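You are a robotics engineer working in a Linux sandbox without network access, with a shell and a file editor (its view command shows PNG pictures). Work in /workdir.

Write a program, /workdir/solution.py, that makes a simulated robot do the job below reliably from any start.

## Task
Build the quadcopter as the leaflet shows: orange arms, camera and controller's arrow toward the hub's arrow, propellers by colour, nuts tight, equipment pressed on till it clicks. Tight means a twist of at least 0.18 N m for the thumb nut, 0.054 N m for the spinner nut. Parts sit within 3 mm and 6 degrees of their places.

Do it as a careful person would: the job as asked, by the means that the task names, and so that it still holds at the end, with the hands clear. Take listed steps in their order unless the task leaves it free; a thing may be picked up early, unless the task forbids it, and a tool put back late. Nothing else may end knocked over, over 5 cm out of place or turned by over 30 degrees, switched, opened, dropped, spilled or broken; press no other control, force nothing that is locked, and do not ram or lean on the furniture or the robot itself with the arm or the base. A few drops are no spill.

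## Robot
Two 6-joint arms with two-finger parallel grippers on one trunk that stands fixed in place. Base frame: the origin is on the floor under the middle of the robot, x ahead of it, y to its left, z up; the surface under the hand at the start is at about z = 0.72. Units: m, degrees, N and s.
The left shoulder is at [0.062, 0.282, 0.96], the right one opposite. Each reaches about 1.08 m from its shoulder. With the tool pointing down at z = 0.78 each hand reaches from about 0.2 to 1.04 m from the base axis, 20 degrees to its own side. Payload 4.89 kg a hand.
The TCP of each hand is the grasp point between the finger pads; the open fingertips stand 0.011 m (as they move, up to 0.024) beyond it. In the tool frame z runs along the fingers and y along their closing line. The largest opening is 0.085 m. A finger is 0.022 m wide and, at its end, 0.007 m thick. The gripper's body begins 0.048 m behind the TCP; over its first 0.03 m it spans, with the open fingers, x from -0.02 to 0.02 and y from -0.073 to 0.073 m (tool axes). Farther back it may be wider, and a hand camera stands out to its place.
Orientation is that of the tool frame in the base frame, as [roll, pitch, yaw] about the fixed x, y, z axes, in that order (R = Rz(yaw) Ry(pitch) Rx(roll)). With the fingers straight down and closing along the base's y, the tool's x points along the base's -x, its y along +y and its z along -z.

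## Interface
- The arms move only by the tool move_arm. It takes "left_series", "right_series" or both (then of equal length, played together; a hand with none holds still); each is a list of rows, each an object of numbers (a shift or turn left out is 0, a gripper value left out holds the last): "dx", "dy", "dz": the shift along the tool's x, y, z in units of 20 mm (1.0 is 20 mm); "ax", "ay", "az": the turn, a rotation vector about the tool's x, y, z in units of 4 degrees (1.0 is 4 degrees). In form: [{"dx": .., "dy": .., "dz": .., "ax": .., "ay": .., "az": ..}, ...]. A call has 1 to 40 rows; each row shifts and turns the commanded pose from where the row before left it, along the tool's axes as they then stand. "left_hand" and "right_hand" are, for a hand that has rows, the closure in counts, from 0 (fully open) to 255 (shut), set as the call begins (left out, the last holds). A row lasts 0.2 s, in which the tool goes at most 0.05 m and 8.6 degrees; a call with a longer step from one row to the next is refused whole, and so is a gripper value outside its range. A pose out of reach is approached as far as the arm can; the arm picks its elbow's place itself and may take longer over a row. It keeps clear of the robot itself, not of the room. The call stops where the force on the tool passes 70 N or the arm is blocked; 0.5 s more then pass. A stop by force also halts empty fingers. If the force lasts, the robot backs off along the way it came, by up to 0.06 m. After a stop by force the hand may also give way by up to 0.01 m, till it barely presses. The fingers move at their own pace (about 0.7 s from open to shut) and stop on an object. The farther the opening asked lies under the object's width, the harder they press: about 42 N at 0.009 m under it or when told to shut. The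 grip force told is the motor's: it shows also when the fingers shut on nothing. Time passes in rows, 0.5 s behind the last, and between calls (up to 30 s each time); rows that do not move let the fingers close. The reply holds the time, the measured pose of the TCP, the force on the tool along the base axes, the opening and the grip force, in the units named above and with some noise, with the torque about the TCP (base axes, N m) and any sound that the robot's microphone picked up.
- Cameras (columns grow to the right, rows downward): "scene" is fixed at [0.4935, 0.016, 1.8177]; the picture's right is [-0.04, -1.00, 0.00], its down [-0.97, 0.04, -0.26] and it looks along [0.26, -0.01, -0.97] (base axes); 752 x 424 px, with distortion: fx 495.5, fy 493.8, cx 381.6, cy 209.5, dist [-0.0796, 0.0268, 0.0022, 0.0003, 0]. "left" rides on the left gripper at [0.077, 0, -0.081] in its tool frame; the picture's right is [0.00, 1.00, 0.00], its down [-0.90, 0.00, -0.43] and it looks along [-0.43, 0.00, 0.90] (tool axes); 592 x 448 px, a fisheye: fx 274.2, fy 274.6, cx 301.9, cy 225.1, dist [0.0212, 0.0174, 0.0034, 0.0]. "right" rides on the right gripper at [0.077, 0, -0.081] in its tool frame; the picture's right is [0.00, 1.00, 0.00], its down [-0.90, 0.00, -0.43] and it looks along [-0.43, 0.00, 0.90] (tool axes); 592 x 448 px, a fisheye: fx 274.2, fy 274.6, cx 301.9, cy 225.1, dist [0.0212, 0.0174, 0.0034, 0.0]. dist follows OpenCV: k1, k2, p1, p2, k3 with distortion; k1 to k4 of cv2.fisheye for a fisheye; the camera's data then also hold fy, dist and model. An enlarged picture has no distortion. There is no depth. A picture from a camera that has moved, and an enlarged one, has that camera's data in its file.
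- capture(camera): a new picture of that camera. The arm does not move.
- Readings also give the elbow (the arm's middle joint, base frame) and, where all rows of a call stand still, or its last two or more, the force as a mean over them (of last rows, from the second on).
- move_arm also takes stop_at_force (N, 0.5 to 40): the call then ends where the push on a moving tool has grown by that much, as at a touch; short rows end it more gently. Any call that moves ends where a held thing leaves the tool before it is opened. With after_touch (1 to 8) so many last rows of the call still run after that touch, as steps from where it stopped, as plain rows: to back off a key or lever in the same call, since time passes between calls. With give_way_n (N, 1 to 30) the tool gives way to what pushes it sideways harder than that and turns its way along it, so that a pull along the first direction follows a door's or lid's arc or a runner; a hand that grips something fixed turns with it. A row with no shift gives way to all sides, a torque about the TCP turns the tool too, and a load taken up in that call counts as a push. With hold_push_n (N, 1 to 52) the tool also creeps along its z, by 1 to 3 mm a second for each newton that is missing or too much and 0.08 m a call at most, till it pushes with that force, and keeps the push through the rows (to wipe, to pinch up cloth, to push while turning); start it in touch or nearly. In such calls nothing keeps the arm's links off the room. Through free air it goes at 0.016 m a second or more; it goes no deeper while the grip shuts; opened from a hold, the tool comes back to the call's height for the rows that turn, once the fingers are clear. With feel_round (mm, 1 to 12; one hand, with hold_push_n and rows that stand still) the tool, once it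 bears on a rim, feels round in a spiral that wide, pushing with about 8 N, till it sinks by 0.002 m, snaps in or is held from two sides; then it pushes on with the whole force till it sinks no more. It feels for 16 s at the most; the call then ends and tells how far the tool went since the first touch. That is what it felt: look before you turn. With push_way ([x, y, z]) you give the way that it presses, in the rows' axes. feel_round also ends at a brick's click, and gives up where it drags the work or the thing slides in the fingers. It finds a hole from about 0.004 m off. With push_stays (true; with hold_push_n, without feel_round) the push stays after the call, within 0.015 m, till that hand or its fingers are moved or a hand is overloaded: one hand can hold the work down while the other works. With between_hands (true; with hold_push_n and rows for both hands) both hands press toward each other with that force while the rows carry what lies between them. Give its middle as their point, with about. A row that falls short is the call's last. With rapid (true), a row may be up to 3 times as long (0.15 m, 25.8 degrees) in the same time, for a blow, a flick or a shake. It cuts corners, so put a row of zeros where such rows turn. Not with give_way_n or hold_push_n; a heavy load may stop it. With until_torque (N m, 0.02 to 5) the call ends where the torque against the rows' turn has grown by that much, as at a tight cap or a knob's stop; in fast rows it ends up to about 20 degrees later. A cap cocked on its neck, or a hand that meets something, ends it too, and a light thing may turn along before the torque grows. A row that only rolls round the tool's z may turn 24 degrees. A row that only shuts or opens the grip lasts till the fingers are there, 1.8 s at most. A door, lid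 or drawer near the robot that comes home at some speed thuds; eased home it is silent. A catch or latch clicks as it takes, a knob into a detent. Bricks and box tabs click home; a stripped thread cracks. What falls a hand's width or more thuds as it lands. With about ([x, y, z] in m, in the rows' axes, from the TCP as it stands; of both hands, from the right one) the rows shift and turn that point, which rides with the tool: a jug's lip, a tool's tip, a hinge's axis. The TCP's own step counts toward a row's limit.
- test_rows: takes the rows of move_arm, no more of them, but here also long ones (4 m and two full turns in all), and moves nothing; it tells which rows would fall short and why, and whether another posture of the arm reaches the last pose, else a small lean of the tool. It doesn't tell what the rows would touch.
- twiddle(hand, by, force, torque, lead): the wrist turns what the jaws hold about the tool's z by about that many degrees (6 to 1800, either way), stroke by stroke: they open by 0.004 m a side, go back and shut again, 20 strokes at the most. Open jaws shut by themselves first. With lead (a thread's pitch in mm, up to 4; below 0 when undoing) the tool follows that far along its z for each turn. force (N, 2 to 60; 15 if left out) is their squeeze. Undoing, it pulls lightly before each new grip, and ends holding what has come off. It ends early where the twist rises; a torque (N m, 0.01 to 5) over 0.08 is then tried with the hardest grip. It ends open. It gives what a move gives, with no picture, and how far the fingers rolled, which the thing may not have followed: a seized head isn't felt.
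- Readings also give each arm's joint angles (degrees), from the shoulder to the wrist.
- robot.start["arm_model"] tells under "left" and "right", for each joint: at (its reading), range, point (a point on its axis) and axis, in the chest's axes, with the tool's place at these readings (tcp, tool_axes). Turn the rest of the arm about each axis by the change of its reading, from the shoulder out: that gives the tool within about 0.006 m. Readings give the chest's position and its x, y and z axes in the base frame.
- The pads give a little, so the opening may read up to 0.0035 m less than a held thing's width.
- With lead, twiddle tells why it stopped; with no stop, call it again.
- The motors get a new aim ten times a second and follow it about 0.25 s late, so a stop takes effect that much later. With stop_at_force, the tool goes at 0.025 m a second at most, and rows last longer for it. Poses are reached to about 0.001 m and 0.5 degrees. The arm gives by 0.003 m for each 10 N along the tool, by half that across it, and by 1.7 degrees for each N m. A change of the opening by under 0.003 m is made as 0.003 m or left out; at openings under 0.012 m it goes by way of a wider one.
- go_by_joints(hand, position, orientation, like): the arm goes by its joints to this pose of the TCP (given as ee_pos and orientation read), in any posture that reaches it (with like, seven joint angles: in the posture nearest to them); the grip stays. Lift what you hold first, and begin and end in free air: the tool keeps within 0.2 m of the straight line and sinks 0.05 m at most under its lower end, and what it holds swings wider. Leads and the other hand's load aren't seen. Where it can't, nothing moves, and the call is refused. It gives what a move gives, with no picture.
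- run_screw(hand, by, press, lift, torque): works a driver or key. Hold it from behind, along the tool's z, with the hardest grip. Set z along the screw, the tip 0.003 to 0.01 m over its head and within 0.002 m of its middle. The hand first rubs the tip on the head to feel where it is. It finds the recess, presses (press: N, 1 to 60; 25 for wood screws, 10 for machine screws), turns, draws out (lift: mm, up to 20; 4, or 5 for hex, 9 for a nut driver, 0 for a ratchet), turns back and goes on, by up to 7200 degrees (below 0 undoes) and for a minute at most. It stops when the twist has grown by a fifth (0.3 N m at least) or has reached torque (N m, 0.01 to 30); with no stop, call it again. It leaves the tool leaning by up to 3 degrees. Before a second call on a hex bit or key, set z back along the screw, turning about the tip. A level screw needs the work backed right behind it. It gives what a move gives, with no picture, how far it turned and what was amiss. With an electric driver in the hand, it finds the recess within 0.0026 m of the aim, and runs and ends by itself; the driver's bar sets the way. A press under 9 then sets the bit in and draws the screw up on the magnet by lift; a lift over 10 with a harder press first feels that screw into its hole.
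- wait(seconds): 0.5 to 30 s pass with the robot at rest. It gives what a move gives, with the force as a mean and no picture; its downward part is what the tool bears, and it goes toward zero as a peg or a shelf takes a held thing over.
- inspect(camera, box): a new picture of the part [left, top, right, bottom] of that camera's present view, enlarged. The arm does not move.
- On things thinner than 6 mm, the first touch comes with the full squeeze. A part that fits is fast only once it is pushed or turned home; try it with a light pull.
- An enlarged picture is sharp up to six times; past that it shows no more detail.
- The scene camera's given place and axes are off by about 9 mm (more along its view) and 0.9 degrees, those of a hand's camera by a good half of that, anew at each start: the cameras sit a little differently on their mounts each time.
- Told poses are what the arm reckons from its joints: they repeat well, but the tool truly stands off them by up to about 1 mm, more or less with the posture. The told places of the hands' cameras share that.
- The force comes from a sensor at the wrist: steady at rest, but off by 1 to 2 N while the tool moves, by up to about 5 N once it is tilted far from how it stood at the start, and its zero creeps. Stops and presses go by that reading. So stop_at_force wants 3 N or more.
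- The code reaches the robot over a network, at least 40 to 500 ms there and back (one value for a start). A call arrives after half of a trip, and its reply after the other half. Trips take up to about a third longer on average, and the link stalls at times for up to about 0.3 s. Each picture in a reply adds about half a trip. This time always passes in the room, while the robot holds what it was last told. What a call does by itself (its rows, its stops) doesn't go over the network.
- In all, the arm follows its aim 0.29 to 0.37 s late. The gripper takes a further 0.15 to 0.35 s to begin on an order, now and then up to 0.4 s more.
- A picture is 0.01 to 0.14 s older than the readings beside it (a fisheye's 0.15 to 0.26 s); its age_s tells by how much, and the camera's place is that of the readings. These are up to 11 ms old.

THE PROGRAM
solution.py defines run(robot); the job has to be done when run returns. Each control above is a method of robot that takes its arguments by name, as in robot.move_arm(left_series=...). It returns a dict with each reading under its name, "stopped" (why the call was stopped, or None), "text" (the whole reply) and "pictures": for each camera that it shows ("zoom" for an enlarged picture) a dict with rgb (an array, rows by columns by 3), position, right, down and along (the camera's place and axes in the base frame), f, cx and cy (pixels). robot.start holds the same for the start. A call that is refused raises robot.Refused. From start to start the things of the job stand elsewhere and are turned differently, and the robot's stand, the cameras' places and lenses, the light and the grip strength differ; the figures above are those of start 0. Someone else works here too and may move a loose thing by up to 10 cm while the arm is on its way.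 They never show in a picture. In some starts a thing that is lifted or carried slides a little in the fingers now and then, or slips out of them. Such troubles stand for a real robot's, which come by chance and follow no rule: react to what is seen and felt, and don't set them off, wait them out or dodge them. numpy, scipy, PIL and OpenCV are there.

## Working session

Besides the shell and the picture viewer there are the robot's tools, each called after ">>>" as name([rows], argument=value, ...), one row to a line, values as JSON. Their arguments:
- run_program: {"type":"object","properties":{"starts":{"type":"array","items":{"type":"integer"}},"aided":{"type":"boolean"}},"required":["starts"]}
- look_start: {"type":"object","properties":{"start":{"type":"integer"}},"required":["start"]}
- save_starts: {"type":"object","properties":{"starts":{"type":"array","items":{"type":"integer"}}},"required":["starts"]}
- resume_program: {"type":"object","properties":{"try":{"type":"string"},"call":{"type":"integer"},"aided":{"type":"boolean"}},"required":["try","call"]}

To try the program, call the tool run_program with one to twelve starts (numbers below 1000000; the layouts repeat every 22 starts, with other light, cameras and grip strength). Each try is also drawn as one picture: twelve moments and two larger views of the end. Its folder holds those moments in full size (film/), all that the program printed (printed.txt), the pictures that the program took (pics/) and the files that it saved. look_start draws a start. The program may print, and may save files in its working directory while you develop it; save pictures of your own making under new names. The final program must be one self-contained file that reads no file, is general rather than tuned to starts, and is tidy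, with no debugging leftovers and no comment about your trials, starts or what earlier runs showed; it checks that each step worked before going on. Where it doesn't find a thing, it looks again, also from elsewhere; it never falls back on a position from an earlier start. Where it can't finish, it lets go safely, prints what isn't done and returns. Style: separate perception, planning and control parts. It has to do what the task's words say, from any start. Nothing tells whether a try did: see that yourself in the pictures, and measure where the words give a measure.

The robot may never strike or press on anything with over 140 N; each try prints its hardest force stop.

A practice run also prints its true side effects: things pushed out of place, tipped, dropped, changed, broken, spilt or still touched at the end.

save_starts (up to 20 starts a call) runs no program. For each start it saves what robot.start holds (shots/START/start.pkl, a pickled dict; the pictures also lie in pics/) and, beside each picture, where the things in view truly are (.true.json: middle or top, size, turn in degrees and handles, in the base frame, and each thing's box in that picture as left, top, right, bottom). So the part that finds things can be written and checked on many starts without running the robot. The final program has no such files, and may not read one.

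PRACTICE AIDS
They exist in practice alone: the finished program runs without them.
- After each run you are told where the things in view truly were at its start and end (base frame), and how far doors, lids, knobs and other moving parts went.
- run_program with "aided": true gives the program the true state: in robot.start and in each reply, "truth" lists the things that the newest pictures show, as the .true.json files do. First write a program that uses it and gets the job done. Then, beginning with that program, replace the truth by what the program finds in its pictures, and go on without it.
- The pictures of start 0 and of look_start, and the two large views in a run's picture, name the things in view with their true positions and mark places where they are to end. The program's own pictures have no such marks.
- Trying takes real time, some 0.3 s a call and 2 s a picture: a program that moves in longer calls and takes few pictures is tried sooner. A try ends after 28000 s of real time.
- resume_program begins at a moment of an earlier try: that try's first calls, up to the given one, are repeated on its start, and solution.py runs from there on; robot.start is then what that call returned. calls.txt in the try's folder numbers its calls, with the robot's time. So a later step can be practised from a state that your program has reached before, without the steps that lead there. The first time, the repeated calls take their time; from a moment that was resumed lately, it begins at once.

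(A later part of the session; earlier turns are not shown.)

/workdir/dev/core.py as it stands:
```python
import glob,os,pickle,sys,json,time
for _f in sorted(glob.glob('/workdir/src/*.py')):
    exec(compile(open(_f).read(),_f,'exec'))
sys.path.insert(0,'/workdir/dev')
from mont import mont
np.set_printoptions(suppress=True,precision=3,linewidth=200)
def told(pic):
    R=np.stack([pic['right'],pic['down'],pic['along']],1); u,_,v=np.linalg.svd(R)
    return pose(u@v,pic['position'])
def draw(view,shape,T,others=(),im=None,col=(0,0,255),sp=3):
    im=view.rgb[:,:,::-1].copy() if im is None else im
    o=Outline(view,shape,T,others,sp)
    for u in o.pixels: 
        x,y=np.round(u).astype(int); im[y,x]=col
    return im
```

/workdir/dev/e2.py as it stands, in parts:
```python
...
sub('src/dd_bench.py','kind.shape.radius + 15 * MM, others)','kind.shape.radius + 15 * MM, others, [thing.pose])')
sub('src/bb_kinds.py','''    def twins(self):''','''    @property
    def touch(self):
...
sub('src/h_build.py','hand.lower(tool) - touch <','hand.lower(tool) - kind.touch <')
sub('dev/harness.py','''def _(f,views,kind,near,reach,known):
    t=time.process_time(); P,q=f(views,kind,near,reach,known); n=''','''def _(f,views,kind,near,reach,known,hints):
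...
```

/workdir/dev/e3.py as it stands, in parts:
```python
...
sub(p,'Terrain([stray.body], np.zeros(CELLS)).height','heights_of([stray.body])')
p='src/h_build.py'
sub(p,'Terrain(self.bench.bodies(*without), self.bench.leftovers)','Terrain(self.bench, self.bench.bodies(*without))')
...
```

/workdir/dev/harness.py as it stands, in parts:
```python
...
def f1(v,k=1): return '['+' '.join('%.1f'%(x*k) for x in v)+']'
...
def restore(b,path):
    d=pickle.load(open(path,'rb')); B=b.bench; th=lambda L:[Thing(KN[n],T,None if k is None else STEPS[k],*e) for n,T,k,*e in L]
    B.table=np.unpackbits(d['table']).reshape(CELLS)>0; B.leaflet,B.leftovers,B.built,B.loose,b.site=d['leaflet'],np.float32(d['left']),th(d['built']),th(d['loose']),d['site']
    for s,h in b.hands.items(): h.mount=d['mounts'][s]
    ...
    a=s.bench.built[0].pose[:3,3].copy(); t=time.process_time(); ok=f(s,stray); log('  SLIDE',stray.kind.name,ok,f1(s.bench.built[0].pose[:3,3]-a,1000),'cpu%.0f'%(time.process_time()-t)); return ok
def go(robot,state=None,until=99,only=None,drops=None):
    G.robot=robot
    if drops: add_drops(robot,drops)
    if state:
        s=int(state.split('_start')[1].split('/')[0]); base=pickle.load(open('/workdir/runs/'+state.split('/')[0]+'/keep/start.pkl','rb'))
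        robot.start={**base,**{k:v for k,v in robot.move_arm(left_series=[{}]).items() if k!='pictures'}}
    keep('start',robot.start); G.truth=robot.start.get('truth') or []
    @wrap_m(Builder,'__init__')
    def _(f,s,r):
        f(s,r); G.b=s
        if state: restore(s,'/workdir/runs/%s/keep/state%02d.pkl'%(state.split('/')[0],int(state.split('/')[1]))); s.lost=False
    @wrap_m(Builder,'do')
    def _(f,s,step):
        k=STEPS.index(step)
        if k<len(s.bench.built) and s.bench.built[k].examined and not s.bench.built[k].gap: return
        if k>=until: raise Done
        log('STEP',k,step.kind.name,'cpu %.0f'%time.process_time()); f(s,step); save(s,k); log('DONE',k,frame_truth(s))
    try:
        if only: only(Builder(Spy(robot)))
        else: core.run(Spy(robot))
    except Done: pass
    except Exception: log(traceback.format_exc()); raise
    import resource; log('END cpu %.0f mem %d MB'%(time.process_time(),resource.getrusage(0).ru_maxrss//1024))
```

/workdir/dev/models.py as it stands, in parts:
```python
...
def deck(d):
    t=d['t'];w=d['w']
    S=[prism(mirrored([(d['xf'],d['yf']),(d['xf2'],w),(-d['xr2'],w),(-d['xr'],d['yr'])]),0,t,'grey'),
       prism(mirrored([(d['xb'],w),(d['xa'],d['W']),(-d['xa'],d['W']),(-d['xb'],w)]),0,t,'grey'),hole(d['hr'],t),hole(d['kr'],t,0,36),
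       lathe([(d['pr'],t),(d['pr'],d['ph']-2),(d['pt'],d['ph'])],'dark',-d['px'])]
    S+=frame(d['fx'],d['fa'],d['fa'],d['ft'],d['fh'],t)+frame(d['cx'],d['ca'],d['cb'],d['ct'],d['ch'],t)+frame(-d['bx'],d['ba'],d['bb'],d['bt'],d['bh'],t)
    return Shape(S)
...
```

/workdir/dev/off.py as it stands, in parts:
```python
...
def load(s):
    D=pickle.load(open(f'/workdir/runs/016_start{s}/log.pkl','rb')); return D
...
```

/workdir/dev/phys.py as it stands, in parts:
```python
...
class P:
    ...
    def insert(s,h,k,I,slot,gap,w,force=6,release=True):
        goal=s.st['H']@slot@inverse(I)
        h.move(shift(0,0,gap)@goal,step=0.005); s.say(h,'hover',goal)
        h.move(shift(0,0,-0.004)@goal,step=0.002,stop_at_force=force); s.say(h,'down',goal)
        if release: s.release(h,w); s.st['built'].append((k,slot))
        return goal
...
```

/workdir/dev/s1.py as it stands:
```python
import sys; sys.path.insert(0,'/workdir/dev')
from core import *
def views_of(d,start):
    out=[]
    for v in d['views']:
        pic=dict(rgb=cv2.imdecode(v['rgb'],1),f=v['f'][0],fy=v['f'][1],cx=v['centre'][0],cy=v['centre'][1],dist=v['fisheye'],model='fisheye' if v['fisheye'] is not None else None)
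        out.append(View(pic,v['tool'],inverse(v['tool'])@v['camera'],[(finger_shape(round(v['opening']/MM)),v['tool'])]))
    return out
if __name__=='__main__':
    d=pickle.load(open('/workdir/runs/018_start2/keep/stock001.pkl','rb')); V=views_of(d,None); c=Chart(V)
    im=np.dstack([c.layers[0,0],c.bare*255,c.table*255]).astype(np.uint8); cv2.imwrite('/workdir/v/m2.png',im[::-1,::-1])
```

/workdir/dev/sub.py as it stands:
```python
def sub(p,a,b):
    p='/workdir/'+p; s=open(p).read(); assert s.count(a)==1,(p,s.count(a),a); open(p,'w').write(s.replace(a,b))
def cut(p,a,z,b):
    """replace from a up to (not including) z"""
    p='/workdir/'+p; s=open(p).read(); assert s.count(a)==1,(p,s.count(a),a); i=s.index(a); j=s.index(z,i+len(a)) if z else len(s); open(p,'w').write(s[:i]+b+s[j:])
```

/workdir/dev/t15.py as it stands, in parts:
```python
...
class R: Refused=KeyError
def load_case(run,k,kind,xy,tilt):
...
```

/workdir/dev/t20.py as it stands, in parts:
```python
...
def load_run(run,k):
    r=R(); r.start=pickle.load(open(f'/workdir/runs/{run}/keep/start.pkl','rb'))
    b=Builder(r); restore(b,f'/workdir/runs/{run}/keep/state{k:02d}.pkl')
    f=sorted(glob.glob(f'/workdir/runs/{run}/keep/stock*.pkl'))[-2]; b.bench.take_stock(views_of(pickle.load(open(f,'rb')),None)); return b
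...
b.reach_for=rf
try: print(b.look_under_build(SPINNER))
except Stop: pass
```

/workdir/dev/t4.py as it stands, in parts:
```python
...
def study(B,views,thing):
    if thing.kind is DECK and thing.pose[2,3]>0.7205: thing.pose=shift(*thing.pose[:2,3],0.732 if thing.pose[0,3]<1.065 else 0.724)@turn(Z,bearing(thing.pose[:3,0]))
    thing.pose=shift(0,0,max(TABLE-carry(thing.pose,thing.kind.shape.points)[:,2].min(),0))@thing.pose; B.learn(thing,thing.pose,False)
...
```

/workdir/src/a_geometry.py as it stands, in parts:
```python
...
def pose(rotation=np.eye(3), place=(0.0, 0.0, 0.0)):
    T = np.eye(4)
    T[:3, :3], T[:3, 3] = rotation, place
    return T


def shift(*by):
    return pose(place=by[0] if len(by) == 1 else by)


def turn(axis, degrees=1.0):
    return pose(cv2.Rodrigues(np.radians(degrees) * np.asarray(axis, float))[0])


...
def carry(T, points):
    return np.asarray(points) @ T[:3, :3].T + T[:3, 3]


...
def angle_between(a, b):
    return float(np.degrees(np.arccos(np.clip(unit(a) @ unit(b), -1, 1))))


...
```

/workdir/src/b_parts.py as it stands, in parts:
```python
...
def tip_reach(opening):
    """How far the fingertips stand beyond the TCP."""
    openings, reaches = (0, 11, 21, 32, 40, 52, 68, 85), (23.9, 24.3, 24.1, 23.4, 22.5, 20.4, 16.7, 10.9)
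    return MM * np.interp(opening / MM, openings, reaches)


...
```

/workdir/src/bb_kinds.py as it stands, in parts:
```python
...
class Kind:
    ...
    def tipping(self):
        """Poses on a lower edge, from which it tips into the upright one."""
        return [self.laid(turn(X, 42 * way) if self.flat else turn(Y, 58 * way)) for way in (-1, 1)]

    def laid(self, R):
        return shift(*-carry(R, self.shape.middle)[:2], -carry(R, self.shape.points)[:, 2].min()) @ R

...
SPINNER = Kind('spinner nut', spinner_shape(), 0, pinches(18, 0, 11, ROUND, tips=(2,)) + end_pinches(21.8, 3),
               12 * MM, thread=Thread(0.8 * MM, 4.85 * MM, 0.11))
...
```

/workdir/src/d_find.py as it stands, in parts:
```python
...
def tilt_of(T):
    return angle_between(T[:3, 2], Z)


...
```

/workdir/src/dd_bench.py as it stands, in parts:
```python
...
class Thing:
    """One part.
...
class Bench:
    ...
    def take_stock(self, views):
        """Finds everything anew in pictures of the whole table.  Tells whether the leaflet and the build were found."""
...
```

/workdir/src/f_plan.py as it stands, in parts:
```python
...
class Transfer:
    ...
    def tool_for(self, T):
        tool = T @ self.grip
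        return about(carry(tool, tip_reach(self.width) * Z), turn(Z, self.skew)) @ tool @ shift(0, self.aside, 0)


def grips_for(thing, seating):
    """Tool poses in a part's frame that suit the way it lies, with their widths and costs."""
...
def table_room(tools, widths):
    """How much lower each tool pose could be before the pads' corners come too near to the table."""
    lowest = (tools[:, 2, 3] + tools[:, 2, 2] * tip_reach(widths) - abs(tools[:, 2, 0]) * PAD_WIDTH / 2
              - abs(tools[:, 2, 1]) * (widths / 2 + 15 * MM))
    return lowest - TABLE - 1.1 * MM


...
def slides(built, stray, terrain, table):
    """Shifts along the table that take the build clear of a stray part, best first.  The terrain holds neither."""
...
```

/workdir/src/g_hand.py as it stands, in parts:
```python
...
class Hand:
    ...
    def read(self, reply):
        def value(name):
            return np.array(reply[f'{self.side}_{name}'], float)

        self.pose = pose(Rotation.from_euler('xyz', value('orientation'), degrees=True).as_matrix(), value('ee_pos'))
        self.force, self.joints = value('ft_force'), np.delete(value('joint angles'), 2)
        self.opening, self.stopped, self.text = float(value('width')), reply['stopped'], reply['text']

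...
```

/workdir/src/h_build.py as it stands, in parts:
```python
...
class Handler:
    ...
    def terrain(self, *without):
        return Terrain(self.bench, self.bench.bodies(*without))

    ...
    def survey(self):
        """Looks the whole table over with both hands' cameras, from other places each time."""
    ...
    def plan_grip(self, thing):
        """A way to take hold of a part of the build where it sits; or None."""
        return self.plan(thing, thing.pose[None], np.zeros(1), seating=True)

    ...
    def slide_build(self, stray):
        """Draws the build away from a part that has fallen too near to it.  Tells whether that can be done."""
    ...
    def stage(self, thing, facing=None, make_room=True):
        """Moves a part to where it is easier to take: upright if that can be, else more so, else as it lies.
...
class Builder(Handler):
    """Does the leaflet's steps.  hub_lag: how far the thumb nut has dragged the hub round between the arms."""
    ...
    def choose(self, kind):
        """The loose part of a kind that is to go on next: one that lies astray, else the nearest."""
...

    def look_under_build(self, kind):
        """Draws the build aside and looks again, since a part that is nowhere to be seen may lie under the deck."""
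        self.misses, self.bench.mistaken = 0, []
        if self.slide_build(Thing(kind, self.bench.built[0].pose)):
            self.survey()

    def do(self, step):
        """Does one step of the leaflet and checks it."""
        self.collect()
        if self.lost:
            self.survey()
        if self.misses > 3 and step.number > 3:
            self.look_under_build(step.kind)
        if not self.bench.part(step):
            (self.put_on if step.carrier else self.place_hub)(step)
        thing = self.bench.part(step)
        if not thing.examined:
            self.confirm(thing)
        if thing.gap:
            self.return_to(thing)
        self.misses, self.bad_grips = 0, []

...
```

```bash
cd /workdir/dev; cat > t21.py <<'E'
from t15 import *
from s1 import views_of
exec(open('t20.py').read().split("class Stop")[0].split("views_of\n",1)[1])
b,t=load_case('028_start76',14,WHITE_PROPELLER,[.6245,-.0235],0)
grips,w,c=grips_for(t,False)
ok=table_room(t.pose@grips,w)>0
for a in (35,42,46,50):
  best=[]
  for way in (-1,1):
    G=shift(.7,0,TABLE)@t.kind.laid(turn(X,a*way)); tools=G@grips[ok]; r=np.maximum(.2*MM-table_room(tools,w[ok]),0); good=tools[:,2,2]<-.4
    if good.any(): k=np.where(good,r,9).argmin(); best.append((round(r[k]*1000,1),f1(carry(grips[ok][k],tip_reach(w[0])*Z),1000)))
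  print(a,best)
b=load_run('028_start71',18); B=b.bench; built=B.built; stray=Thing(SPINNER,built[0].pose)
print([(x.kind.name,x.middle) for x in B.loose])
for h in built[1:5]:
    tr=b.plan_grip(h); print('  ',h.kind.name,None if tr is None else (tr.side,f1(carry(tr.grip,tip_reach(tr.width)*Z),1000)))
sh=slides(built,stray,b.terrain(stray,*built),B.table); print(len(sh),[f1(s,1000) for s in sh[:6]])
E
python3 t21.py; rm -rf keep dump log.txt
```

```text
35 [(np.float64(7.0), '[6.0 4.0 5.5]')]
42 [(np.float64(4.8), '[6.0 4.0 5.5]')]
46 [(np.float64(3.5), '[6.0 4.0 5.5]')]
50 [(np.float64(2.2), '[6.0 4.0 5.5]')]
[('spinner nut', array([ 0.473, -0.137,  0.798]))]
   orange arm ('right', '[62.0 0.0 18.0]')
   black arm None
   orange arm ('right', '[62.0 0.0 18.0]')
   black arm ('left', '[62.0 0.0 18.0]')
0 []
```

```bash
cd /workdir; python3 - <<'E'
import sys; sys.path.insert(0,'dev')
from sub import sub
sub('src/bb_kinds.py',"turn(X, 42 * way)","turn(X, 46 * way)")
h='src/h_build.py'
sub(h,"""        if self.lost:
            self.survey()
        if self.misses > 3 and step.number > 3:
            self.look_under_build(step.kind)
""","""        if self.misses > 3 and step.number > 3:
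            self.uncover(step.kind)
        if self.lost:
            self.survey()
""")
sub(h,'''    def look_under_build(self, kind):
        """Draws the build aside and looks again, since a part that is nowhere to be seen may lie under the deck."""
        self.misses, self.bench.mistaken = 0, []
        if self.slide_build(Thing(kind, self.bench.built[0].pose)):
            self.survey()
''','''    def uncover(self, kind):
        """Draws the build aside, since a part that is nowhere to be seen may lie under the deck."""
        self.misses = 0
        self.slide_build(Thing(kind, self.bench.built[0].pose))
        self.lost = True
''')
sub('dev/t20.py',"try: print(b.look_under_build(SPINNER))","b.bench.loose=[]\ntry: print(b.uncover(SPINNER))")
sub('dev/harness.py',"def go(robot,state=None,until=99,only=None,drops=None):","def go(robot,state=None,until=99,only=None,drops=None,lost=False):")
sub('dev/harness.py',"; s.lost=False","; s.lost=lost")
E
cd dev; python3 t20.py; rm -rf keep dump log.txt; cd ..; for s in 71 73 76; do grep -n "DONE\|DROP" runs/028_start$s/log.txt | tail -2; grep "SETBACK" runs/028_start$s/log.txt | tail -14 | head -2; done
```

```text
TAKE left [0.0 4.0 5.5] lean 19/44 to [708.0 -206.6 728.8] t46 low 3.5
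  71  3s
TAKE left [-6.0 -0.0 5.4] lean 19/19 to [607.3 235.6 727.0] t71 low 0.0
  71  1s
TAKE right [0.0 4.0 5.5] lean 19/44 to [708.0 -206.6 728.8] t46 low 3.5
  71  2s
TAKE right [0.0 4.0 5.5] lean 22/19 to [707.6 -205.4 727.0] t71 low 0.0
  112  2s
TAKE right [0.0 1.0 5.5] lean 22/19 to [707.6 -205.4 727.0] t71 low 0.0
  112  1s
handle orange arm right by [0.11 0.   0.  ] front [ 0.033  0.999 -0.   ]
515:1201 3589 DONE 17 h-2 a-1 a0 a0 a-2 d0
533:1227 3806 DONE 18 h-2 a-1 a0 a0 a-2 d0
1232 3819 SETBACK the spinner nut is not where it was seen True
1263 3885 SETBACK the spinner nut is not where it was seen True
497:1183 3200 DONE 16 h3 a1 a3 a4 a2 d5
507:1199 3246 DROP spinner nut r 81 z 91
1200 3248 SETBACK dropped True
1232 3306 SETBACK the spinner nut is not where it was seen True
257: 516 1375 DONE 14 h-2 a-2 a-1 a0 a0 d0
264: 529 1407 DROP white propeller r 118 z 104
 530 1409 SETBACK dropped True
 588 1550 SETBACK there is no way to take the white propeller True
```

```bash
cd /workdir; cat > solution.py <<'E'
import sys; sys.path.insert(0,'/workdir/dev')
from harness import go
def run(robot):
    t=robot.start['time']
    state,until=('028_start76/14',16) if t<2000 else ('028_start73/16',18) if t<3500 else ('028_start71/18',99)
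    go(robot,state=state,until=until,lost=True)
E
grep -n "^ *\(529\|530\|531\) " runs/028_start76/calls.txt | cut -c1-120; grep -n "^ *\(1199\|1200\|1201\) " runs/028_start73/calls.txt | cut -c1-120;  grep -n "^ *\(1226\|1227\|1228\) " runs/028_start71/calls.txt | cut -c1-120; head -3 runs/028_start71/calls.txt | cut -c1-150
```

```text
529:529 1406.8 s move_arm
530:530 1408.8 s move_arm
531:531 1410.4 s wait
1199:1199 3245.6 s move_arm
1200:1200 3247.5 s move_arm
1201:1201 3249.1 s wait
1226:1226 3805.9 s move_arm
1227:1227 3806.1 s inspect
1228:1228 3811.4 s move_arm
1 2.4 s move_arm
2 4.7 s move_arm
3 6.5 s move_arm
```

>>> resume_program(try="028_start76", call=531, aided=true)

```text
start 76: the program ran to its end; ended at 1566 s after 68 calls; force stops 0; side effects: none; picture: runs/029_start76/film.png
truly, at the start (base frame, m): quadcopter hub middle [0.755, 0.069, 0.743], turned 43.0 degrees; motor arm middle [0.551, 0.171, 0.748], turned 26.0 degrees; motor arm middle [0.714, 0.373, 0.755], turned 179.0 degrees; motor arm middle [0.713, 0.313, 0.755], turned 179.0 degrees; motor arm middle [0.554, 0.304, 0.748], turned -73.0 degrees; top deck middle [0.919, 0.312, 0.74], turned -155.0 degrees; small propeller middle [0.681, -0.141, 0.725], turned 81.0 degrees; small propeller middle [0.554, -0.292, 0.725], turned -56.0 degrees; small propeller middle [0.706, -0.248, 0.725], turned -1.0 degrees; small propeller middle [0.811, -0.415, 0.725], turned 176.0 degrees; thumb nut middle [0.816, -0.045, 0.726], turned 98.0 degrees; flight controller middle [0.889, -0.099, 0.727], turned -131.0 degrees; small battery middle [0.795, -0.13, 0.731], turned 23.0 degrees; nose camera middle [0.883, -0.268, 0.731], turned -124.0 degrees; snap canopy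 middle [0.687, -0.33, 0.734], turned -12.0 degrees; compass mast middle [0.957, -0.341, 0.734], turned -14.0 degrees
truly, at the end (base frame, m): quadcopter hub middle [0.511, -0.021, 0.744], turned -1.0 degrees; motor arm middle [0.564, -0.078, 0.755], turned -47.0 degrees; motor arm middle [0.454, -0.074, 0.755], turned -136.0 degrees; motor arm middle [0.567, 0.034, 0.755], turned 45.0 degrees; motor arm middle [0.456, 0.036, 0.755], turned 135.0 degrees; top deck middle [0.511, -0.014, 0.757], turned 0.0 degrees; small propeller middle [0.42, -0.106, 0.776], turned 134.0 degrees; small propeller middle [0.596, -0.112, 0.776], turned 44.0 degrees; small propeller middle [0.599, 0.067, 0.776], turned -45.0 degrees; small propeller middle [0.424, 0.068, 0.776], turned -135.0 degrees; small battery middle [0.511, 0.032, 0.764], turned -180.0 degrees; nose camera middle [0.51, -0.107, 0.764], turned 0.0 degrees; snap canopy middle [0.511, -0.044, 0.767], turned 0.0 degrees; compass mast middle [0.511, 0.077, 0.779], turned -91.0 degrees; spinner nut middle [0.882, -0.162, 0.731], turned -79.0 degrees; spinner nut middle [0.866, -0.212, 0.729], turned -111.0 degrees
```

```bash
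cd /workdir; ls runs | tail -2; cat runs/029*/log.txt | cut -c1-170
```

```text
028_start78
029_start76
   0    0 STEP 15 white propeller cpu 1
  26 1450    follow build #1 q0.56 [-0.2 -0.6 -0.0] [0.0 -0.0 0.1] 
  26 1450    follow build #2 q0.57 [-0.0 0.0 0.0] [0.0 -0.0 0.0] 
  26 1450    stock True missing [] cpu9
  30 1468    identify white propeller #4 q0.37 at [624.6 -22.8 727.0] moved [-0.1 1.7 0.0] tr [-0.2 -0.3 -0.2] y0 t71/74 cpu1
  30 1468   TAKE white propeller left [0.0 4.0 5.5] lean 19/44 skew 0 open 27 to [708.0 -206.6 728.8] t46
  32 1478    reach_for whitepropeller #5 q0.34 [-0.1 -0.1 -0.0] [-0.0 0.0 -0.3] tr [-0.3 -0.3 -0.2] y0 t71/74
  35 1485    shut 10.8 F [-0.4 0.8 0.9]
  36 1485    sight_grip whitepropeller #6 q0.34 [0.2 0.1 -0.0] [0.0 0.0 -0.2] tr [0.4 0.2 -0.5] y0 t71/73
  39 1493    held #7 q0.26 [-0.5 -0.1 4.2] [-0.1 -12.3 0.8] tr [3.0 -1.2 -3.2] y9 t46/48 SLID
  42 1500    lower from [0.1 0.3 9.5] to [-0.0 0.0 -3.8] NO TOUCH F [-0.3 1.0 2.4]
  51 1523    identify white propeller #8 q0.15 at [706.2 -213.1 727.0] moved [-5.2 1.9 -3.8] tr [-1.2 1.9 3.8] y-2 t71/0 cpu1
  51 1523    locate white propeller #9 q0.75 at [705.4 -210.1 720.2] tr [-0.6 -0.1 0.7] y1 t0/0 cpu4
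  51 1523    identify white propeller #10 q0.70 at [705.4 -210.1 720.0] moved [-0.0 -0.0 -0.2] tr [-0.6 -0.1 0.5] y1 t0/0 cpu1
  51 1523   TAKE white propeller right [0.0 0.0 1.5] lean 0/0 skew 0 open 31 to [599.6 62.5 771.2] t0
  53 1536    reach_for whitepropeller #11 q0.76 [0.1 -0.2 -0.0] [-0.0 -0.0 -0.1] tr [-0.5 -0.4 0.5] y0 t0/0
  56 1543    shut 14.7 F [0.1 -0.1 0.8]
  57 1543    sight_grip whitepropeller #12 q0.69 [0.1 -0.1 -0.1] [-0.2 0.1 -0.1] tr [-0.5 -1.0 -0.6] y0 t0/0
  60 1550    held #13 q0.61 [-0.1 0.0 0.2] [0.2 0.1 0.0] tr [-0.1 -0.7 -0.5] y-0 t1/0 
  60 1550    sight_anchors blackarm #14 q0.72 [0.6 2.7 -0.1] [0.0 -0.0 1.3] tr [-0.5 -0.7 0.7] y-0 t0/0
  62 1553    held #15 q0.54 [-0.1 0.0 0.1] [0.0 0.1 0.0] tr [0.1 -0.2 -0.3] y-0 t0/1 
  62 1553    sight_anchors blackarm #16 q0.72 [0.1 0.2 -0.2] [-0.0 -0.0 -0.1] tr [-0.4 -0.5 0.4] y-0 t0/0
  64 1559    lower from [0.4 -0.4 24.6] to [-0.4 0.6 -0.3] touch F [0.1 -1.5 1.4]
  68 1566    sight_anchors blackarm #17 q0.71 [-0.0 0.0 -0.1] [0.0 -0.0 0.1] tr [-0.5 -0.5 0.4] y-0 t0/0
  68 1566    sits whitepropeller #18 q0.75 [-0.5 0.7 -0.1] [0.0 0.0 -0.1] tr [0.1 -0.1 0.2] y-0 t0/0
  68 1566 DONE 15 h-1 a-2 a-1 a0 a0 d0
  68 1566 END cpu 25 mem 494 MB
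```

```bash
cd /workdir/dev; cat > t22.py <<'E'
from t15 import *
from s1 import views_of
r=R(); run='028_start73'; r.start=pickle.load(open(f'/workdir/runs/{run}/keep/start.pkl','rb'))
b=Builder(r); restore(b,f'/workdir/runs/{run}/keep/state16.pkl')
b.bench.take_stock(views_of(pickle.load(open(f'/workdir/runs/{run}/keep/stock324.pkl','rb')),None))
t=b.choose(SPINNER); print(t.pose[:3,3],t.astray,tilt_of(t.pose))
b.bench.study(views_of(pickle.load(open(f'/workdir/runs/{run}/keep/loc326.pkl','rb')),None),t); print(t.pose[:3,3],t.astray,t.examined,tilt_of(t.pose))
class Stop(Exception): pass
def take(thing,tr):
    tool=tr.tool_for(thing.pose); print('TAKE',tr.side,f1(carry(tr.grip,tip_reach(tr.width)*Z),1000),'lean %.0f/%.0f'%(angle_between(tool[:3,2],-Z),angle_between((tr.goal@tr.grip)[:3,2],-Z)),'to',f1(tr.goal[:3,3],1000),'t%.0f'%tilt_of(tr.goal)); raise Stop
b.take=take; b.size_up=lambda t:None
try: b.stage(t,0)
except (Stop,Setback) as e: print(e)
E
python3 t22.py; rm -rf keep dump log.txt; (python3 t4.py 0 & python3 t4.py 5; wait)
```

```text
[ 0.574 -0.038  0.752] True 21.111066599993432
[ 0.575 -0.04   0.749] True True 0.6696049444652225
TAKE right [0.0 0.0 1.5] lean 1/0 to [710.0 -140.0 720.0] t0

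5 site [ 0.61 -0.04] -90 built 20 takes 26 cpu 57 sim 1916
0 site [ 0.58 -0.14] -105 built 20 takes 36 cpu 94 sim 2353
```

```bash
cd /workdir; cat src/*.py > solution.py; cp solution.py dev/sol_v2.py; sed -n 1,45p solution.py; grep -n "#" solution.py | grep -v "^[0-9]*:# ===" | cut -c1-130; grep -n "print(\|open(\|import " solution.py
```

```text
"""Builds the small quadcopter of the leaflet with two arms.

The file has four parts: the parts' shapes, perception (pictures to poses), planning (grasps,
free places, arm postures) and control (motions and the building steps).  Lengths are in metres
and angles in degrees; only the shapes are written in millimetres.  A pose is a 4 x 4 matrix.
"""
import contextlib
import dataclasses
import functools
import itertools

import cv2
import numpy as np
from scipy import ndimage
from scipy.optimize import least_squares
from scipy.spatial import ConvexHull, cKDTree
from scipy.spatial.distance import cdist
from scipy.spatial.transform import Rotation

MM = 0.001
X, Y, Z = np.eye(3)


# ======================================================================================
# Geometry
# ======================================================================================

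def pose(rotation=np.eye(3), place=(0.0, 0.0, 0.0)):
    T = np.eye(4)
    T[:3, :3], T[:3, 3] = rotation, place
    return T


def shift(*by):
    return pose(place=by[0] if len(by) == 1 else by)


def turn(axis, degrees=1.0):
    return pose(cv2.Rodrigues(np.radians(degrees) * np.asarray(axis, float))[0])


def inverse(T):
    return np.linalg.inv(T)


25:# Geometry
103:# Shapes: every part is a union of convex, coloured solids
352:# The job: kinds of parts, how each is taken, and the leaflet's steps
519:# Perception: pictures, edges and pose fitting
819:# Perception: a map of the table and the things on it
1200:# Perception: a part that has fallen onto the build or against other things
1283:# Perception: what is known of the bench
1476:# Planning: arm postures
1550:# Planning: free space and paths
1697:# Planning: grips, and moving a part from one place to another
1950:# Planning: a second hand holds the deck while the thumb nut is turned
1998:# Control: one hand with its camera
2153:# Control: looking, and moving parts about
2437:# Control: the building steps
7:import contextlib
8:import dataclasses
9:import functools
10:import itertools
12:import cv2
13:import numpy as np
14:from scipy import ndimage
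15:from scipy.optimize import least_squares
16:from scipy.spatial import ConvexHull, cKDTree
17:from scipy.spatial.distance import cdist
18:from scipy.spatial.transform import Rotation
890:def footprint(shape, T):
997:        self.open &= ~grown(footprint(shape, T), 4 * MM)
1361:                self.leftovers = np.maximum(self.leftovers, footprint(*thing.body) * 0.1 * MM)
1414:            near = grown(footprint(*thing.body), 22 * MM)
1876:        gap = least(distance_to(footprint(*thing.body)), outline)
1898:    to_stray, to_edge, found = distance_to(footprint(*stray.body)), distance_to(~table), []
2272:        distances = distance_to(footprint(*thing.body))
2355:            self.bench.leftovers[footprint(shape, goal)] = LIFT
2472:            fixed = (self.bench.leftovers > 0) | footprint(LEAFLET, self.bench.leaflet)
2475:        distances = distance_to(footprint(whole_shape(), self.site))
2478:                      and distances[footprint(*thing.body)].min() < 22 * MM]
2711:                print(f'{name}: {setback}.')
2723:        print('Not done: ' + ', '.join(f'{step.kind.name} (step {step.number})' for step in undone) + '.')
```

>>> run_program(starts=[20,21,88,89,91,92])

```text
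start 20: the program ran to its end; ended at 2759 s after 868 calls; force stops 0; side effects: none; picture: runs/030_start20/film.png
truly, at the start (base frame, m): quadcopter hub middle [0.842, -0.078, 0.743], turned -93.0 degrees; motor arm middle [0.72, 0.034, 0.748], turned 169.0 degrees; motor arm middle [0.751, 0.295, 0.755], turned 180.0 degrees; motor arm middle [0.6, 0.188, 0.748], turned -125.0 degrees; motor arm middle [0.679, 0.361, 0.748], turned 18.0 degrees; top deck middle [0.919, 0.39, 0.738], turned 14.0 degrees; small propeller middle [0.673, -0.111, 0.725], turned -160.0 degrees; small propeller middle [0.856, -0.382, 0.725], turned 8.0 degrees; small propeller middle [0.63, -0.187, 0.725], turned -11.0 degrees; small propeller middle [0.681, -0.416, 0.725], turned 121.0 degrees; thumb nut middle [0.822, 0.019, 0.726], turned -107.0 degrees; flight controller middle [0.915, -0.219, 0.727], turned -156.0 degrees; small battery middle [0.914, -0.327, 0.731], turned -92.0 degrees; nose camera middle [0.95, -0.441, 0.731], turned 34.0 degrees; snap canopy middle [1.095, -0.469, 0.734], turned -45.0 degrees; compass mast middle [0.948, -0.103, 0.734], turned 58.0 degrees
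truly, at the end (base frame, m): quadcopter hub middle [0.55, -0.18, 0.743], turned 30.0 degrees; motor arm middle [0.626, -0.2, 0.755], turned -14.0 degrees; motor arm middle [0.529, -0.256, 0.755], turned -105.0 degrees; motor arm middle [0.474, -0.16, 0.755], turned 165.0 degrees; motor arm middle [0.57, -0.105, 0.755], turned 75.0 degrees; top deck middle [0.547, -0.175, 0.757], turned 32.0 degrees; small propeller middle [0.518, -0.3, 0.776], turned 166.0 degrees; small propeller middle [0.43, -0.149, 0.776], turned 75.0 degrees; small propeller middle [0.582, -0.06, 0.776], turned -15.0 degrees; small propeller middle [0.672, -0.211, 0.776], turned -104.0 degrees; small battery middle [0.523, -0.136, 0.764], turned -148.0 degrees; nose camera middle [0.596, -0.255, 0.764], turned 32.0 degrees; snap canopy middle [0.562, -0.201, 0.767], turned -148.0 degrees; compass mast middle [0.499, -0.098, 0.779], turned 76.0 degrees; spinner nut middle [0.671, -0.212, 0.793], turned -103.0 degrees; spinner nut middle [0.517, -0.301, 0.793], turned -69.0 degrees
Step 5: the battery slipped out of the fingers.
Step 5: the battery slipped out of the fingers.
Step 9: the fingers did not close on the spinner nut as they should.
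Step 9: the spinner nut is not where it was seen.

start 21: the program ran to its end; ended at 1943 s after 825 calls; force stops 0; side effects: none; picture: runs/030_start21/film.png
truly, at the start (base frame, m): quadcopter hub middle [0.834, 0.02, 0.743], turned -146.0 degrees; motor arm middle [0.618, 0.174, 0.748], turned -22.0 degrees; motor arm middle [0.5, 0.254, 0.748], turned 69.0 degrees; motor arm middle [0.691, 0.294, 0.748], turned 83.0 degrees; motor arm middle [0.616, 0.446, 0.748], turned -60.0 degrees; top deck middle [0.945, 0.379, 0.731], turned 100.0 degrees; small propeller middle [0.822, -0.172, 0.725], turned 10.0 degrees; small propeller middle [0.81, -0.303, 0.725], turned -8.0 degrees; small propeller middle [0.641, -0.145, 0.725], turned 21.0 degrees; small propeller middle [0.815, -0.401, 0.725], turned 87.0 degrees; thumb nut middle [0.897, 0.131, 0.726], turned 104.0 degrees; flight controller middle [0.904, -0.101, 0.727], turned 8.0 degrees; small battery middle [0.71, 0.01, 0.731], turned 167.0 degrees; nose camera middle [1.012, -0.373, 0.731], turned 83.0 degrees; snap canopy middle [1.077, -0.436, 0.734], turned -178.0 degrees; compass mast middle [0.798, -0.118, 0.734], turned -71.0 degrees
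truly, at the end (base frame, m): quadcopter hub middle [0.51, -0.042, 0.744], turned -6.0 degrees; motor arm middle [0.56, -0.102, 0.755], turned -50.0 degrees; motor arm middle [0.449, -0.09, 0.755], turned -143.0 degrees; motor arm middle [0.462, 0.02, 0.755], turned 128.0 degrees; motor arm middle [0.571, 0.009, 0.755], turned 41.0 degrees; top deck middle [0.511, -0.035, 0.757], turned -5.0 degrees; small propeller middle [0.822, -0.172, 0.725], turned 10.0 degrees; small propeller middle [0.81, -0.303, 0.725], turned -8.0 degrees; small propeller middle [0.641, -0.145, 0.725], turned 21.0 degrees; small propeller middle [0.815, -0.401, 0.725], turned 87.0 degrees; thumb nut middle [0.51, -0.042, 0.759], turned -22.0 degrees; flight controller middle [0.506, -0.086, 0.76], turned -5.0 degrees; small battery middle [0.515, 0.01, 0.764], turned 175.0 degrees; nose camera middle [0.503, -0.128, 0.764], turned -5.0 degrees; snap canopy middle [1.077, -0.436, 0.734], turned -178.0 degrees; compass mast middle [0.798, -0.118, 0.734], turned -71.0 degrees
Step 2: the orange arm slipped out of the fingers.
Step 2: the fingers met something on their way to the orange arm.
Step 2: the fingers met something on their way to the orange arm.
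Step 3: the fingers did not close on the top deck as they should.
Step 6: there is no way to take the canopy.
Step 6: there is no way to take the canopy.
Step 6: there is no way to take the canopy.
Step 6: there is no way to take the canopy.
Step 6: there is no way to take the canopy.
Step 6: there is no way to take the canopy.
Step 6: there is no way to take the canopy.
Step 6: there is no way to take the canopy.
Step 6: there is no way to take the canopy.
Step 6: there is no way to take the canopy.
Step 6: there is no way to take the canopy.
Step 6: there is no way to take the canopy.
Step 6: there is no way to take the canopy.
Step 6: there is no way to take the canopy.
Not done: canopy (step 6), mast (step 7), green propeller (step 8), green propeller (step 8), white propeller (step 8), white propeller (step 8), spinner nut (step 9), spinner nut (step 9), spinner nut (step 9), spinner nut (step 9).

start 88: the program ran to its end; ended at 2541 s after 755 calls; force stops 0; side effects: none; picture: runs/030_start88/film.png
truly, at the start (base frame, m): quadcopter hub middle [0.869, 0.019, 0.743], turned 16.0 degrees; motor arm middle [0.671, 0.03, 0.748], turned 26.0 degrees; motor arm middle [0.773, 0.333, 0.755], turned 179.0 degrees; motor arm middle [0.645, 0.163, 0.748], turned -59.0 degrees; motor arm middle [0.773, 0.393, 0.755], turned 179.0 degrees; top deck middle [0.988, 0.333, 0.74], turned -63.0 degrees; small propeller middle [0.661, -0.05, 0.725], turned 17.0 degrees; small propeller middle [0.677, -0.354, 0.725], turned -172.0 degrees; small propeller middle [0.725, -0.296, 0.725], turned 14.0 degrees; small propeller middle [0.777, -0.449, 0.725], turned 163.0 degrees; thumb nut middle [0.977, -0.026, 0.726], turned -40.0 degrees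; flight controller middle [0.905, -0.121, 0.727], turned 93.0 degrees; small battery middle [0.695, -0.211, 0.731], turned -56.0 degrees; nose camera middle [0.983, -0.277, 0.731], turned 128.0 degrees; snap canopy middle [0.93, -0.202, 0.734], turned -93.0 degrees; compass mast middle [1.118, -0.336, 0.734], turned -178.0 degrees
truly, at the end (base frame, m): quadcopter hub middle [0.583, -0.139, 0.744], turned -15.0 degrees; motor arm middle [0.62, -0.207, 0.755], turned -62.0 degrees; motor arm middle [0.514, -0.176, 0.755], turned -152.0 degrees; motor arm middle [0.543, -0.071, 0.755], turned 121.0 degrees; motor arm middle [0.651, -0.1, 0.755], turned 30.0 degrees; top deck middle [0.584, -0.132, 0.757], turned -14.0 degrees; small propeller middle [0.691, -0.077, 0.776], turned -60.0 degrees; small propeller middle [0.642, -0.248, 0.776], turned -152.0 degrees; small propeller middle [0.474, -0.198, 0.776], turned -62.0 degrees; small propeller middle [0.52, -0.031, 0.776], turned -149.0 degrees; thumb nut middle [0.583, -0.139, 0.759], turned -113.0 degrees; flight controller middle [0.572, -0.182, 0.76], turned -14.0 degrees; small battery middle [0.595, -0.088, 0.764], turned -14.0 degrees; nose camera middle [0.562, -0.223, 0.764], turned -14.0 degrees; snap canopy middle [0.577, -0.161, 0.767], turned -14.0 degrees; compass mast middle [0.606, -0.044, 0.779], turned 176.0 degrees

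start 89: the program ran to its end; ended at 2961 s after 850 calls; force stops 0; side effects: none; picture: runs/030_start89/film.png
truly, at the start (base frame, m): quadcopter hub middle [0.879, -0.163, 0.743], turned -142.0 degrees; motor arm middle [0.859, 0.021, 0.748], turned 20.0 degrees; motor arm middle [0.75, 0.219, 0.748], turned 8.0 degrees; motor arm middle [0.636, 0.061, 0.748], turned 34.0 degrees; motor arm middle [0.762, 0.316, 0.748], turned -157.0 degrees; top deck middle [0.998, 0.317, 0.736], turned -123.0 degrees; small propeller middle [0.719, -0.288, 0.725], turned -11.0 degrees; small propeller middle [0.636, -0.376, 0.725], turned -6.0 degrees; small propeller middle [0.803, -0.366, 0.725], turned 4.0 degrees; small propeller middle [0.634, -0.505, 0.725], turned -143.0 degrees; thumb nut middle [0.95, -0.048, 0.726], turned -11.0 degrees; flight controller middle [0.964, -0.329, 0.727], turned -117.0 degrees; small battery middle [0.719, -0.205, 0.731], turned 23.0 degrees; nose camera middle [1.037, -0.321, 0.731], turned 44.0 degrees; snap canopy middle [1.042, -0.509, 0.734], turned -118.0 degrees; compass mast middle [0.725, -0.078, 0.734], turned -49.0 degrees
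truly, at the end (base frame, m): quadcopter hub middle [0.588, 0.058, 0.744], turned -2.0 degrees; motor arm middle [0.531, 0.004, 0.755], turned -136.0 degrees; motor arm middle [0.641, 0.0, 0.755], turned -48.0 degrees; motor arm middle [0.533, 0.114, 0.755], turned 135.0 degrees; motor arm middle [0.645, 0.112, 0.755], turned 45.0 degrees; top deck middle [0.588, 0.064, 0.757], turned 0.0 degrees; small propeller middle [0.498, -0.028, 0.776], turned -46.0 degrees; small propeller middle [0.672, -0.034, 0.776], turned 42.0 degrees; small propeller middle [0.678, 0.144, 0.776], turned -45.0 degrees; small propeller middle [0.501, 0.146, 0.776], turned -135.0 degrees; thumb nut middle [0.588, 0.058, 0.759], turned -57.0 degrees; small battery middle [0.589, 0.11, 0.764], turned 180.0 degrees; nose camera middle [0.588, -0.029, 0.764], turned 0.0 degrees; snap canopy middle [0.588, 0.034, 0.767], turned 0.0 degrees; compass mast middle [0.589, 0.155, 0.779], turned -49.0 degrees; spinner nut middle [0.672, -0.034, 0.793], turned -35.0 degrees
Step 4: the thumb nut is not where it was seen.
Step 4: the right hand did not get where it should.

start 91: the program ran to its end; ended at 2325 s after 681 calls; force stops 0; side effects: none; picture: runs/030_start91/film.png
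truly, at the start (base frame, m): quadcopter hub middle [0.785, -0.181, 0.743], turned 85.0 degrees; motor arm middle [0.663, -0.134, 0.748], turned 104.0 degrees; motor arm middle [0.656, 0.149, 0.755], turned -157.0 degrees; motor arm middle [0.679, 0.094, 0.755], turned -157.0 degrees; motor arm middle [0.632, 0.204, 0.755], turned -157.0 degrees; top deck middle [0.876, 0.24, 0.736], turned 9.0 degrees; small propeller middle [0.673, -0.335, 0.725], turned 32.0 degrees; small propeller middle [0.697, -0.458, 0.725], turned 4.0 degrees; small propeller middle [0.691, -0.42, 0.725], turned 0.0 degrees; small propeller middle [0.643, -0.552, 0.725], turned 19.0 degrees; thumb nut middle [0.826, 0.021, 0.726], turned 6.0 degrees; flight controller middle [0.878, -0.365, 0.727], turned 72.0 degrees; small battery middle [0.865, -0.302, 0.731], turned -111.0 degrees; nose camera middle [0.953, -0.471, 0.731], turned 173.0 degrees; snap canopy middle [0.884, -0.587, 0.734], turned -61.0 degrees; compass mast middle [0.814, -0.464, 0.734], turned 49.0 degrees
truly, at the end (base frame, m): quadcopter hub middle [0.469, -0.021, 0.744], turned -1.0 degrees; motor arm middle [0.524, -0.078, 0.755], turned -46.0 degrees; motor arm middle [0.413, -0.076, 0.755], turned -136.0 degrees; motor arm middle [0.413, 0.033, 0.755], turned 137.0 degrees; motor arm middle [0.525, 0.034, 0.755], turned 46.0 degrees; top deck middle [0.47, -0.015, 0.757], turned 1.0 degrees; small propeller middle [0.381, -0.108, 0.776], turned -46.0 degrees; small propeller middle [0.555, -0.111, 0.776], turned 44.0 degrees; small propeller middle [0.557, 0.068, 0.776], turned -44.0 degrees; small propeller middle [0.38, 0.065, 0.776], turned 46.0 degrees; thumb nut middle [0.469, -0.021, 0.759], turned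 -18.0 degrees; flight controller middle [0.471, -0.066, 0.76], turned 1.0 degrees; small battery middle [0.469, 0.031, 0.764], turned 1.0 degrees; nose camera middle [0.472, -0.108, 0.764], turned 1.0 degrees; snap canopy middle [0.47, -0.045, 0.767], turned 1.0 degrees; compass mast middle [0.468, 0.076, 0.779], turned 172.0 degrees
Step 4: the right hand did not get where it should.

start 92: the program ran to its end; ended at 2543 s after 701 calls; force stops 0; side effects: none; picture: runs/030_start92/film.png
truly, at the start (base frame, m): quadcopter hub middle [0.755, -0.081, 0.743], turned -124.0 degrees; motor arm middle [0.651, 0.059, 0.748], turned 16.0 degrees; motor arm middle [0.701, 0.295, 0.755], turned 180.0 degrees; motor arm middle [0.661, 0.197, 0.748], turned -59.0 degrees; motor arm middle [0.701, 0.355, 0.755], turned 180.0 degrees; top deck middle [0.917, 0.377, 0.738], turned -34.0 degrees; small propeller middle [0.605, -0.214, 0.725], turned -19.0 degrees; small propeller middle [0.622, -0.364, 0.725], turned 7.0 degrees; small propeller middle [0.557, -0.297, 0.725], turned 157.0 degrees; small propeller middle [0.603, -0.476, 0.725], turned -4.0 degrees; thumb nut middle [0.813, 0.033, 0.726], turned -144.0 degrees; flight controller middle [0.784, -0.325, 0.727], turned -113.0 degrees; small battery middle [0.876, -0.526, 0.731], turned 98.0 degrees; nose camera middle [0.943, -0.368, 0.731], turned 17.0 degrees; snap canopy middle [0.994, -0.468, 0.734], turned 38.0 degrees; compass mast middle [0.878, -0.039, 0.734], turned 69.0 degrees
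truly, at the end (base frame, m): quadcopter hub middle [0.51, -0.024, 0.744], turned 30.0 degrees; motor arm middle [0.586, -0.044, 0.755], turned -14.0 degrees; motor arm middle [0.488, -0.1, 0.755], turned -107.0 degrees; motor arm middle [0.434, -0.005, 0.755], turned 166.0 degrees; motor arm middle [0.529, 0.052, 0.755], turned 76.0 degrees; top deck middle [0.507, -0.018, 0.757], turned 32.0 degrees; small propeller middle [0.475, -0.144, 0.776], turned -17.0 degrees; small propeller middle [0.631, -0.055, 0.776], turned 76.0 degrees; small propeller middle [0.54, 0.097, 0.776], turned 166.0 degrees; small propeller middle [0.39, 0.007, 0.776], turned 76.0 degrees; thumb nut middle [0.51, -0.024, 0.759], turned -168.0 degrees; flight controller middle [0.534, -0.062, 0.76], turned 31.0 degrees; small battery middle [0.483, 0.021, 0.764], turned -148.0 degrees; nose camera middle [0.556, -0.098, 0.764], turned 31.0 degrees; snap canopy middle [0.523, -0.044, 0.767], turned 32.0 degrees; compass mast middle [0.459, 0.059, 0.779], turned -169.0 degrees
```

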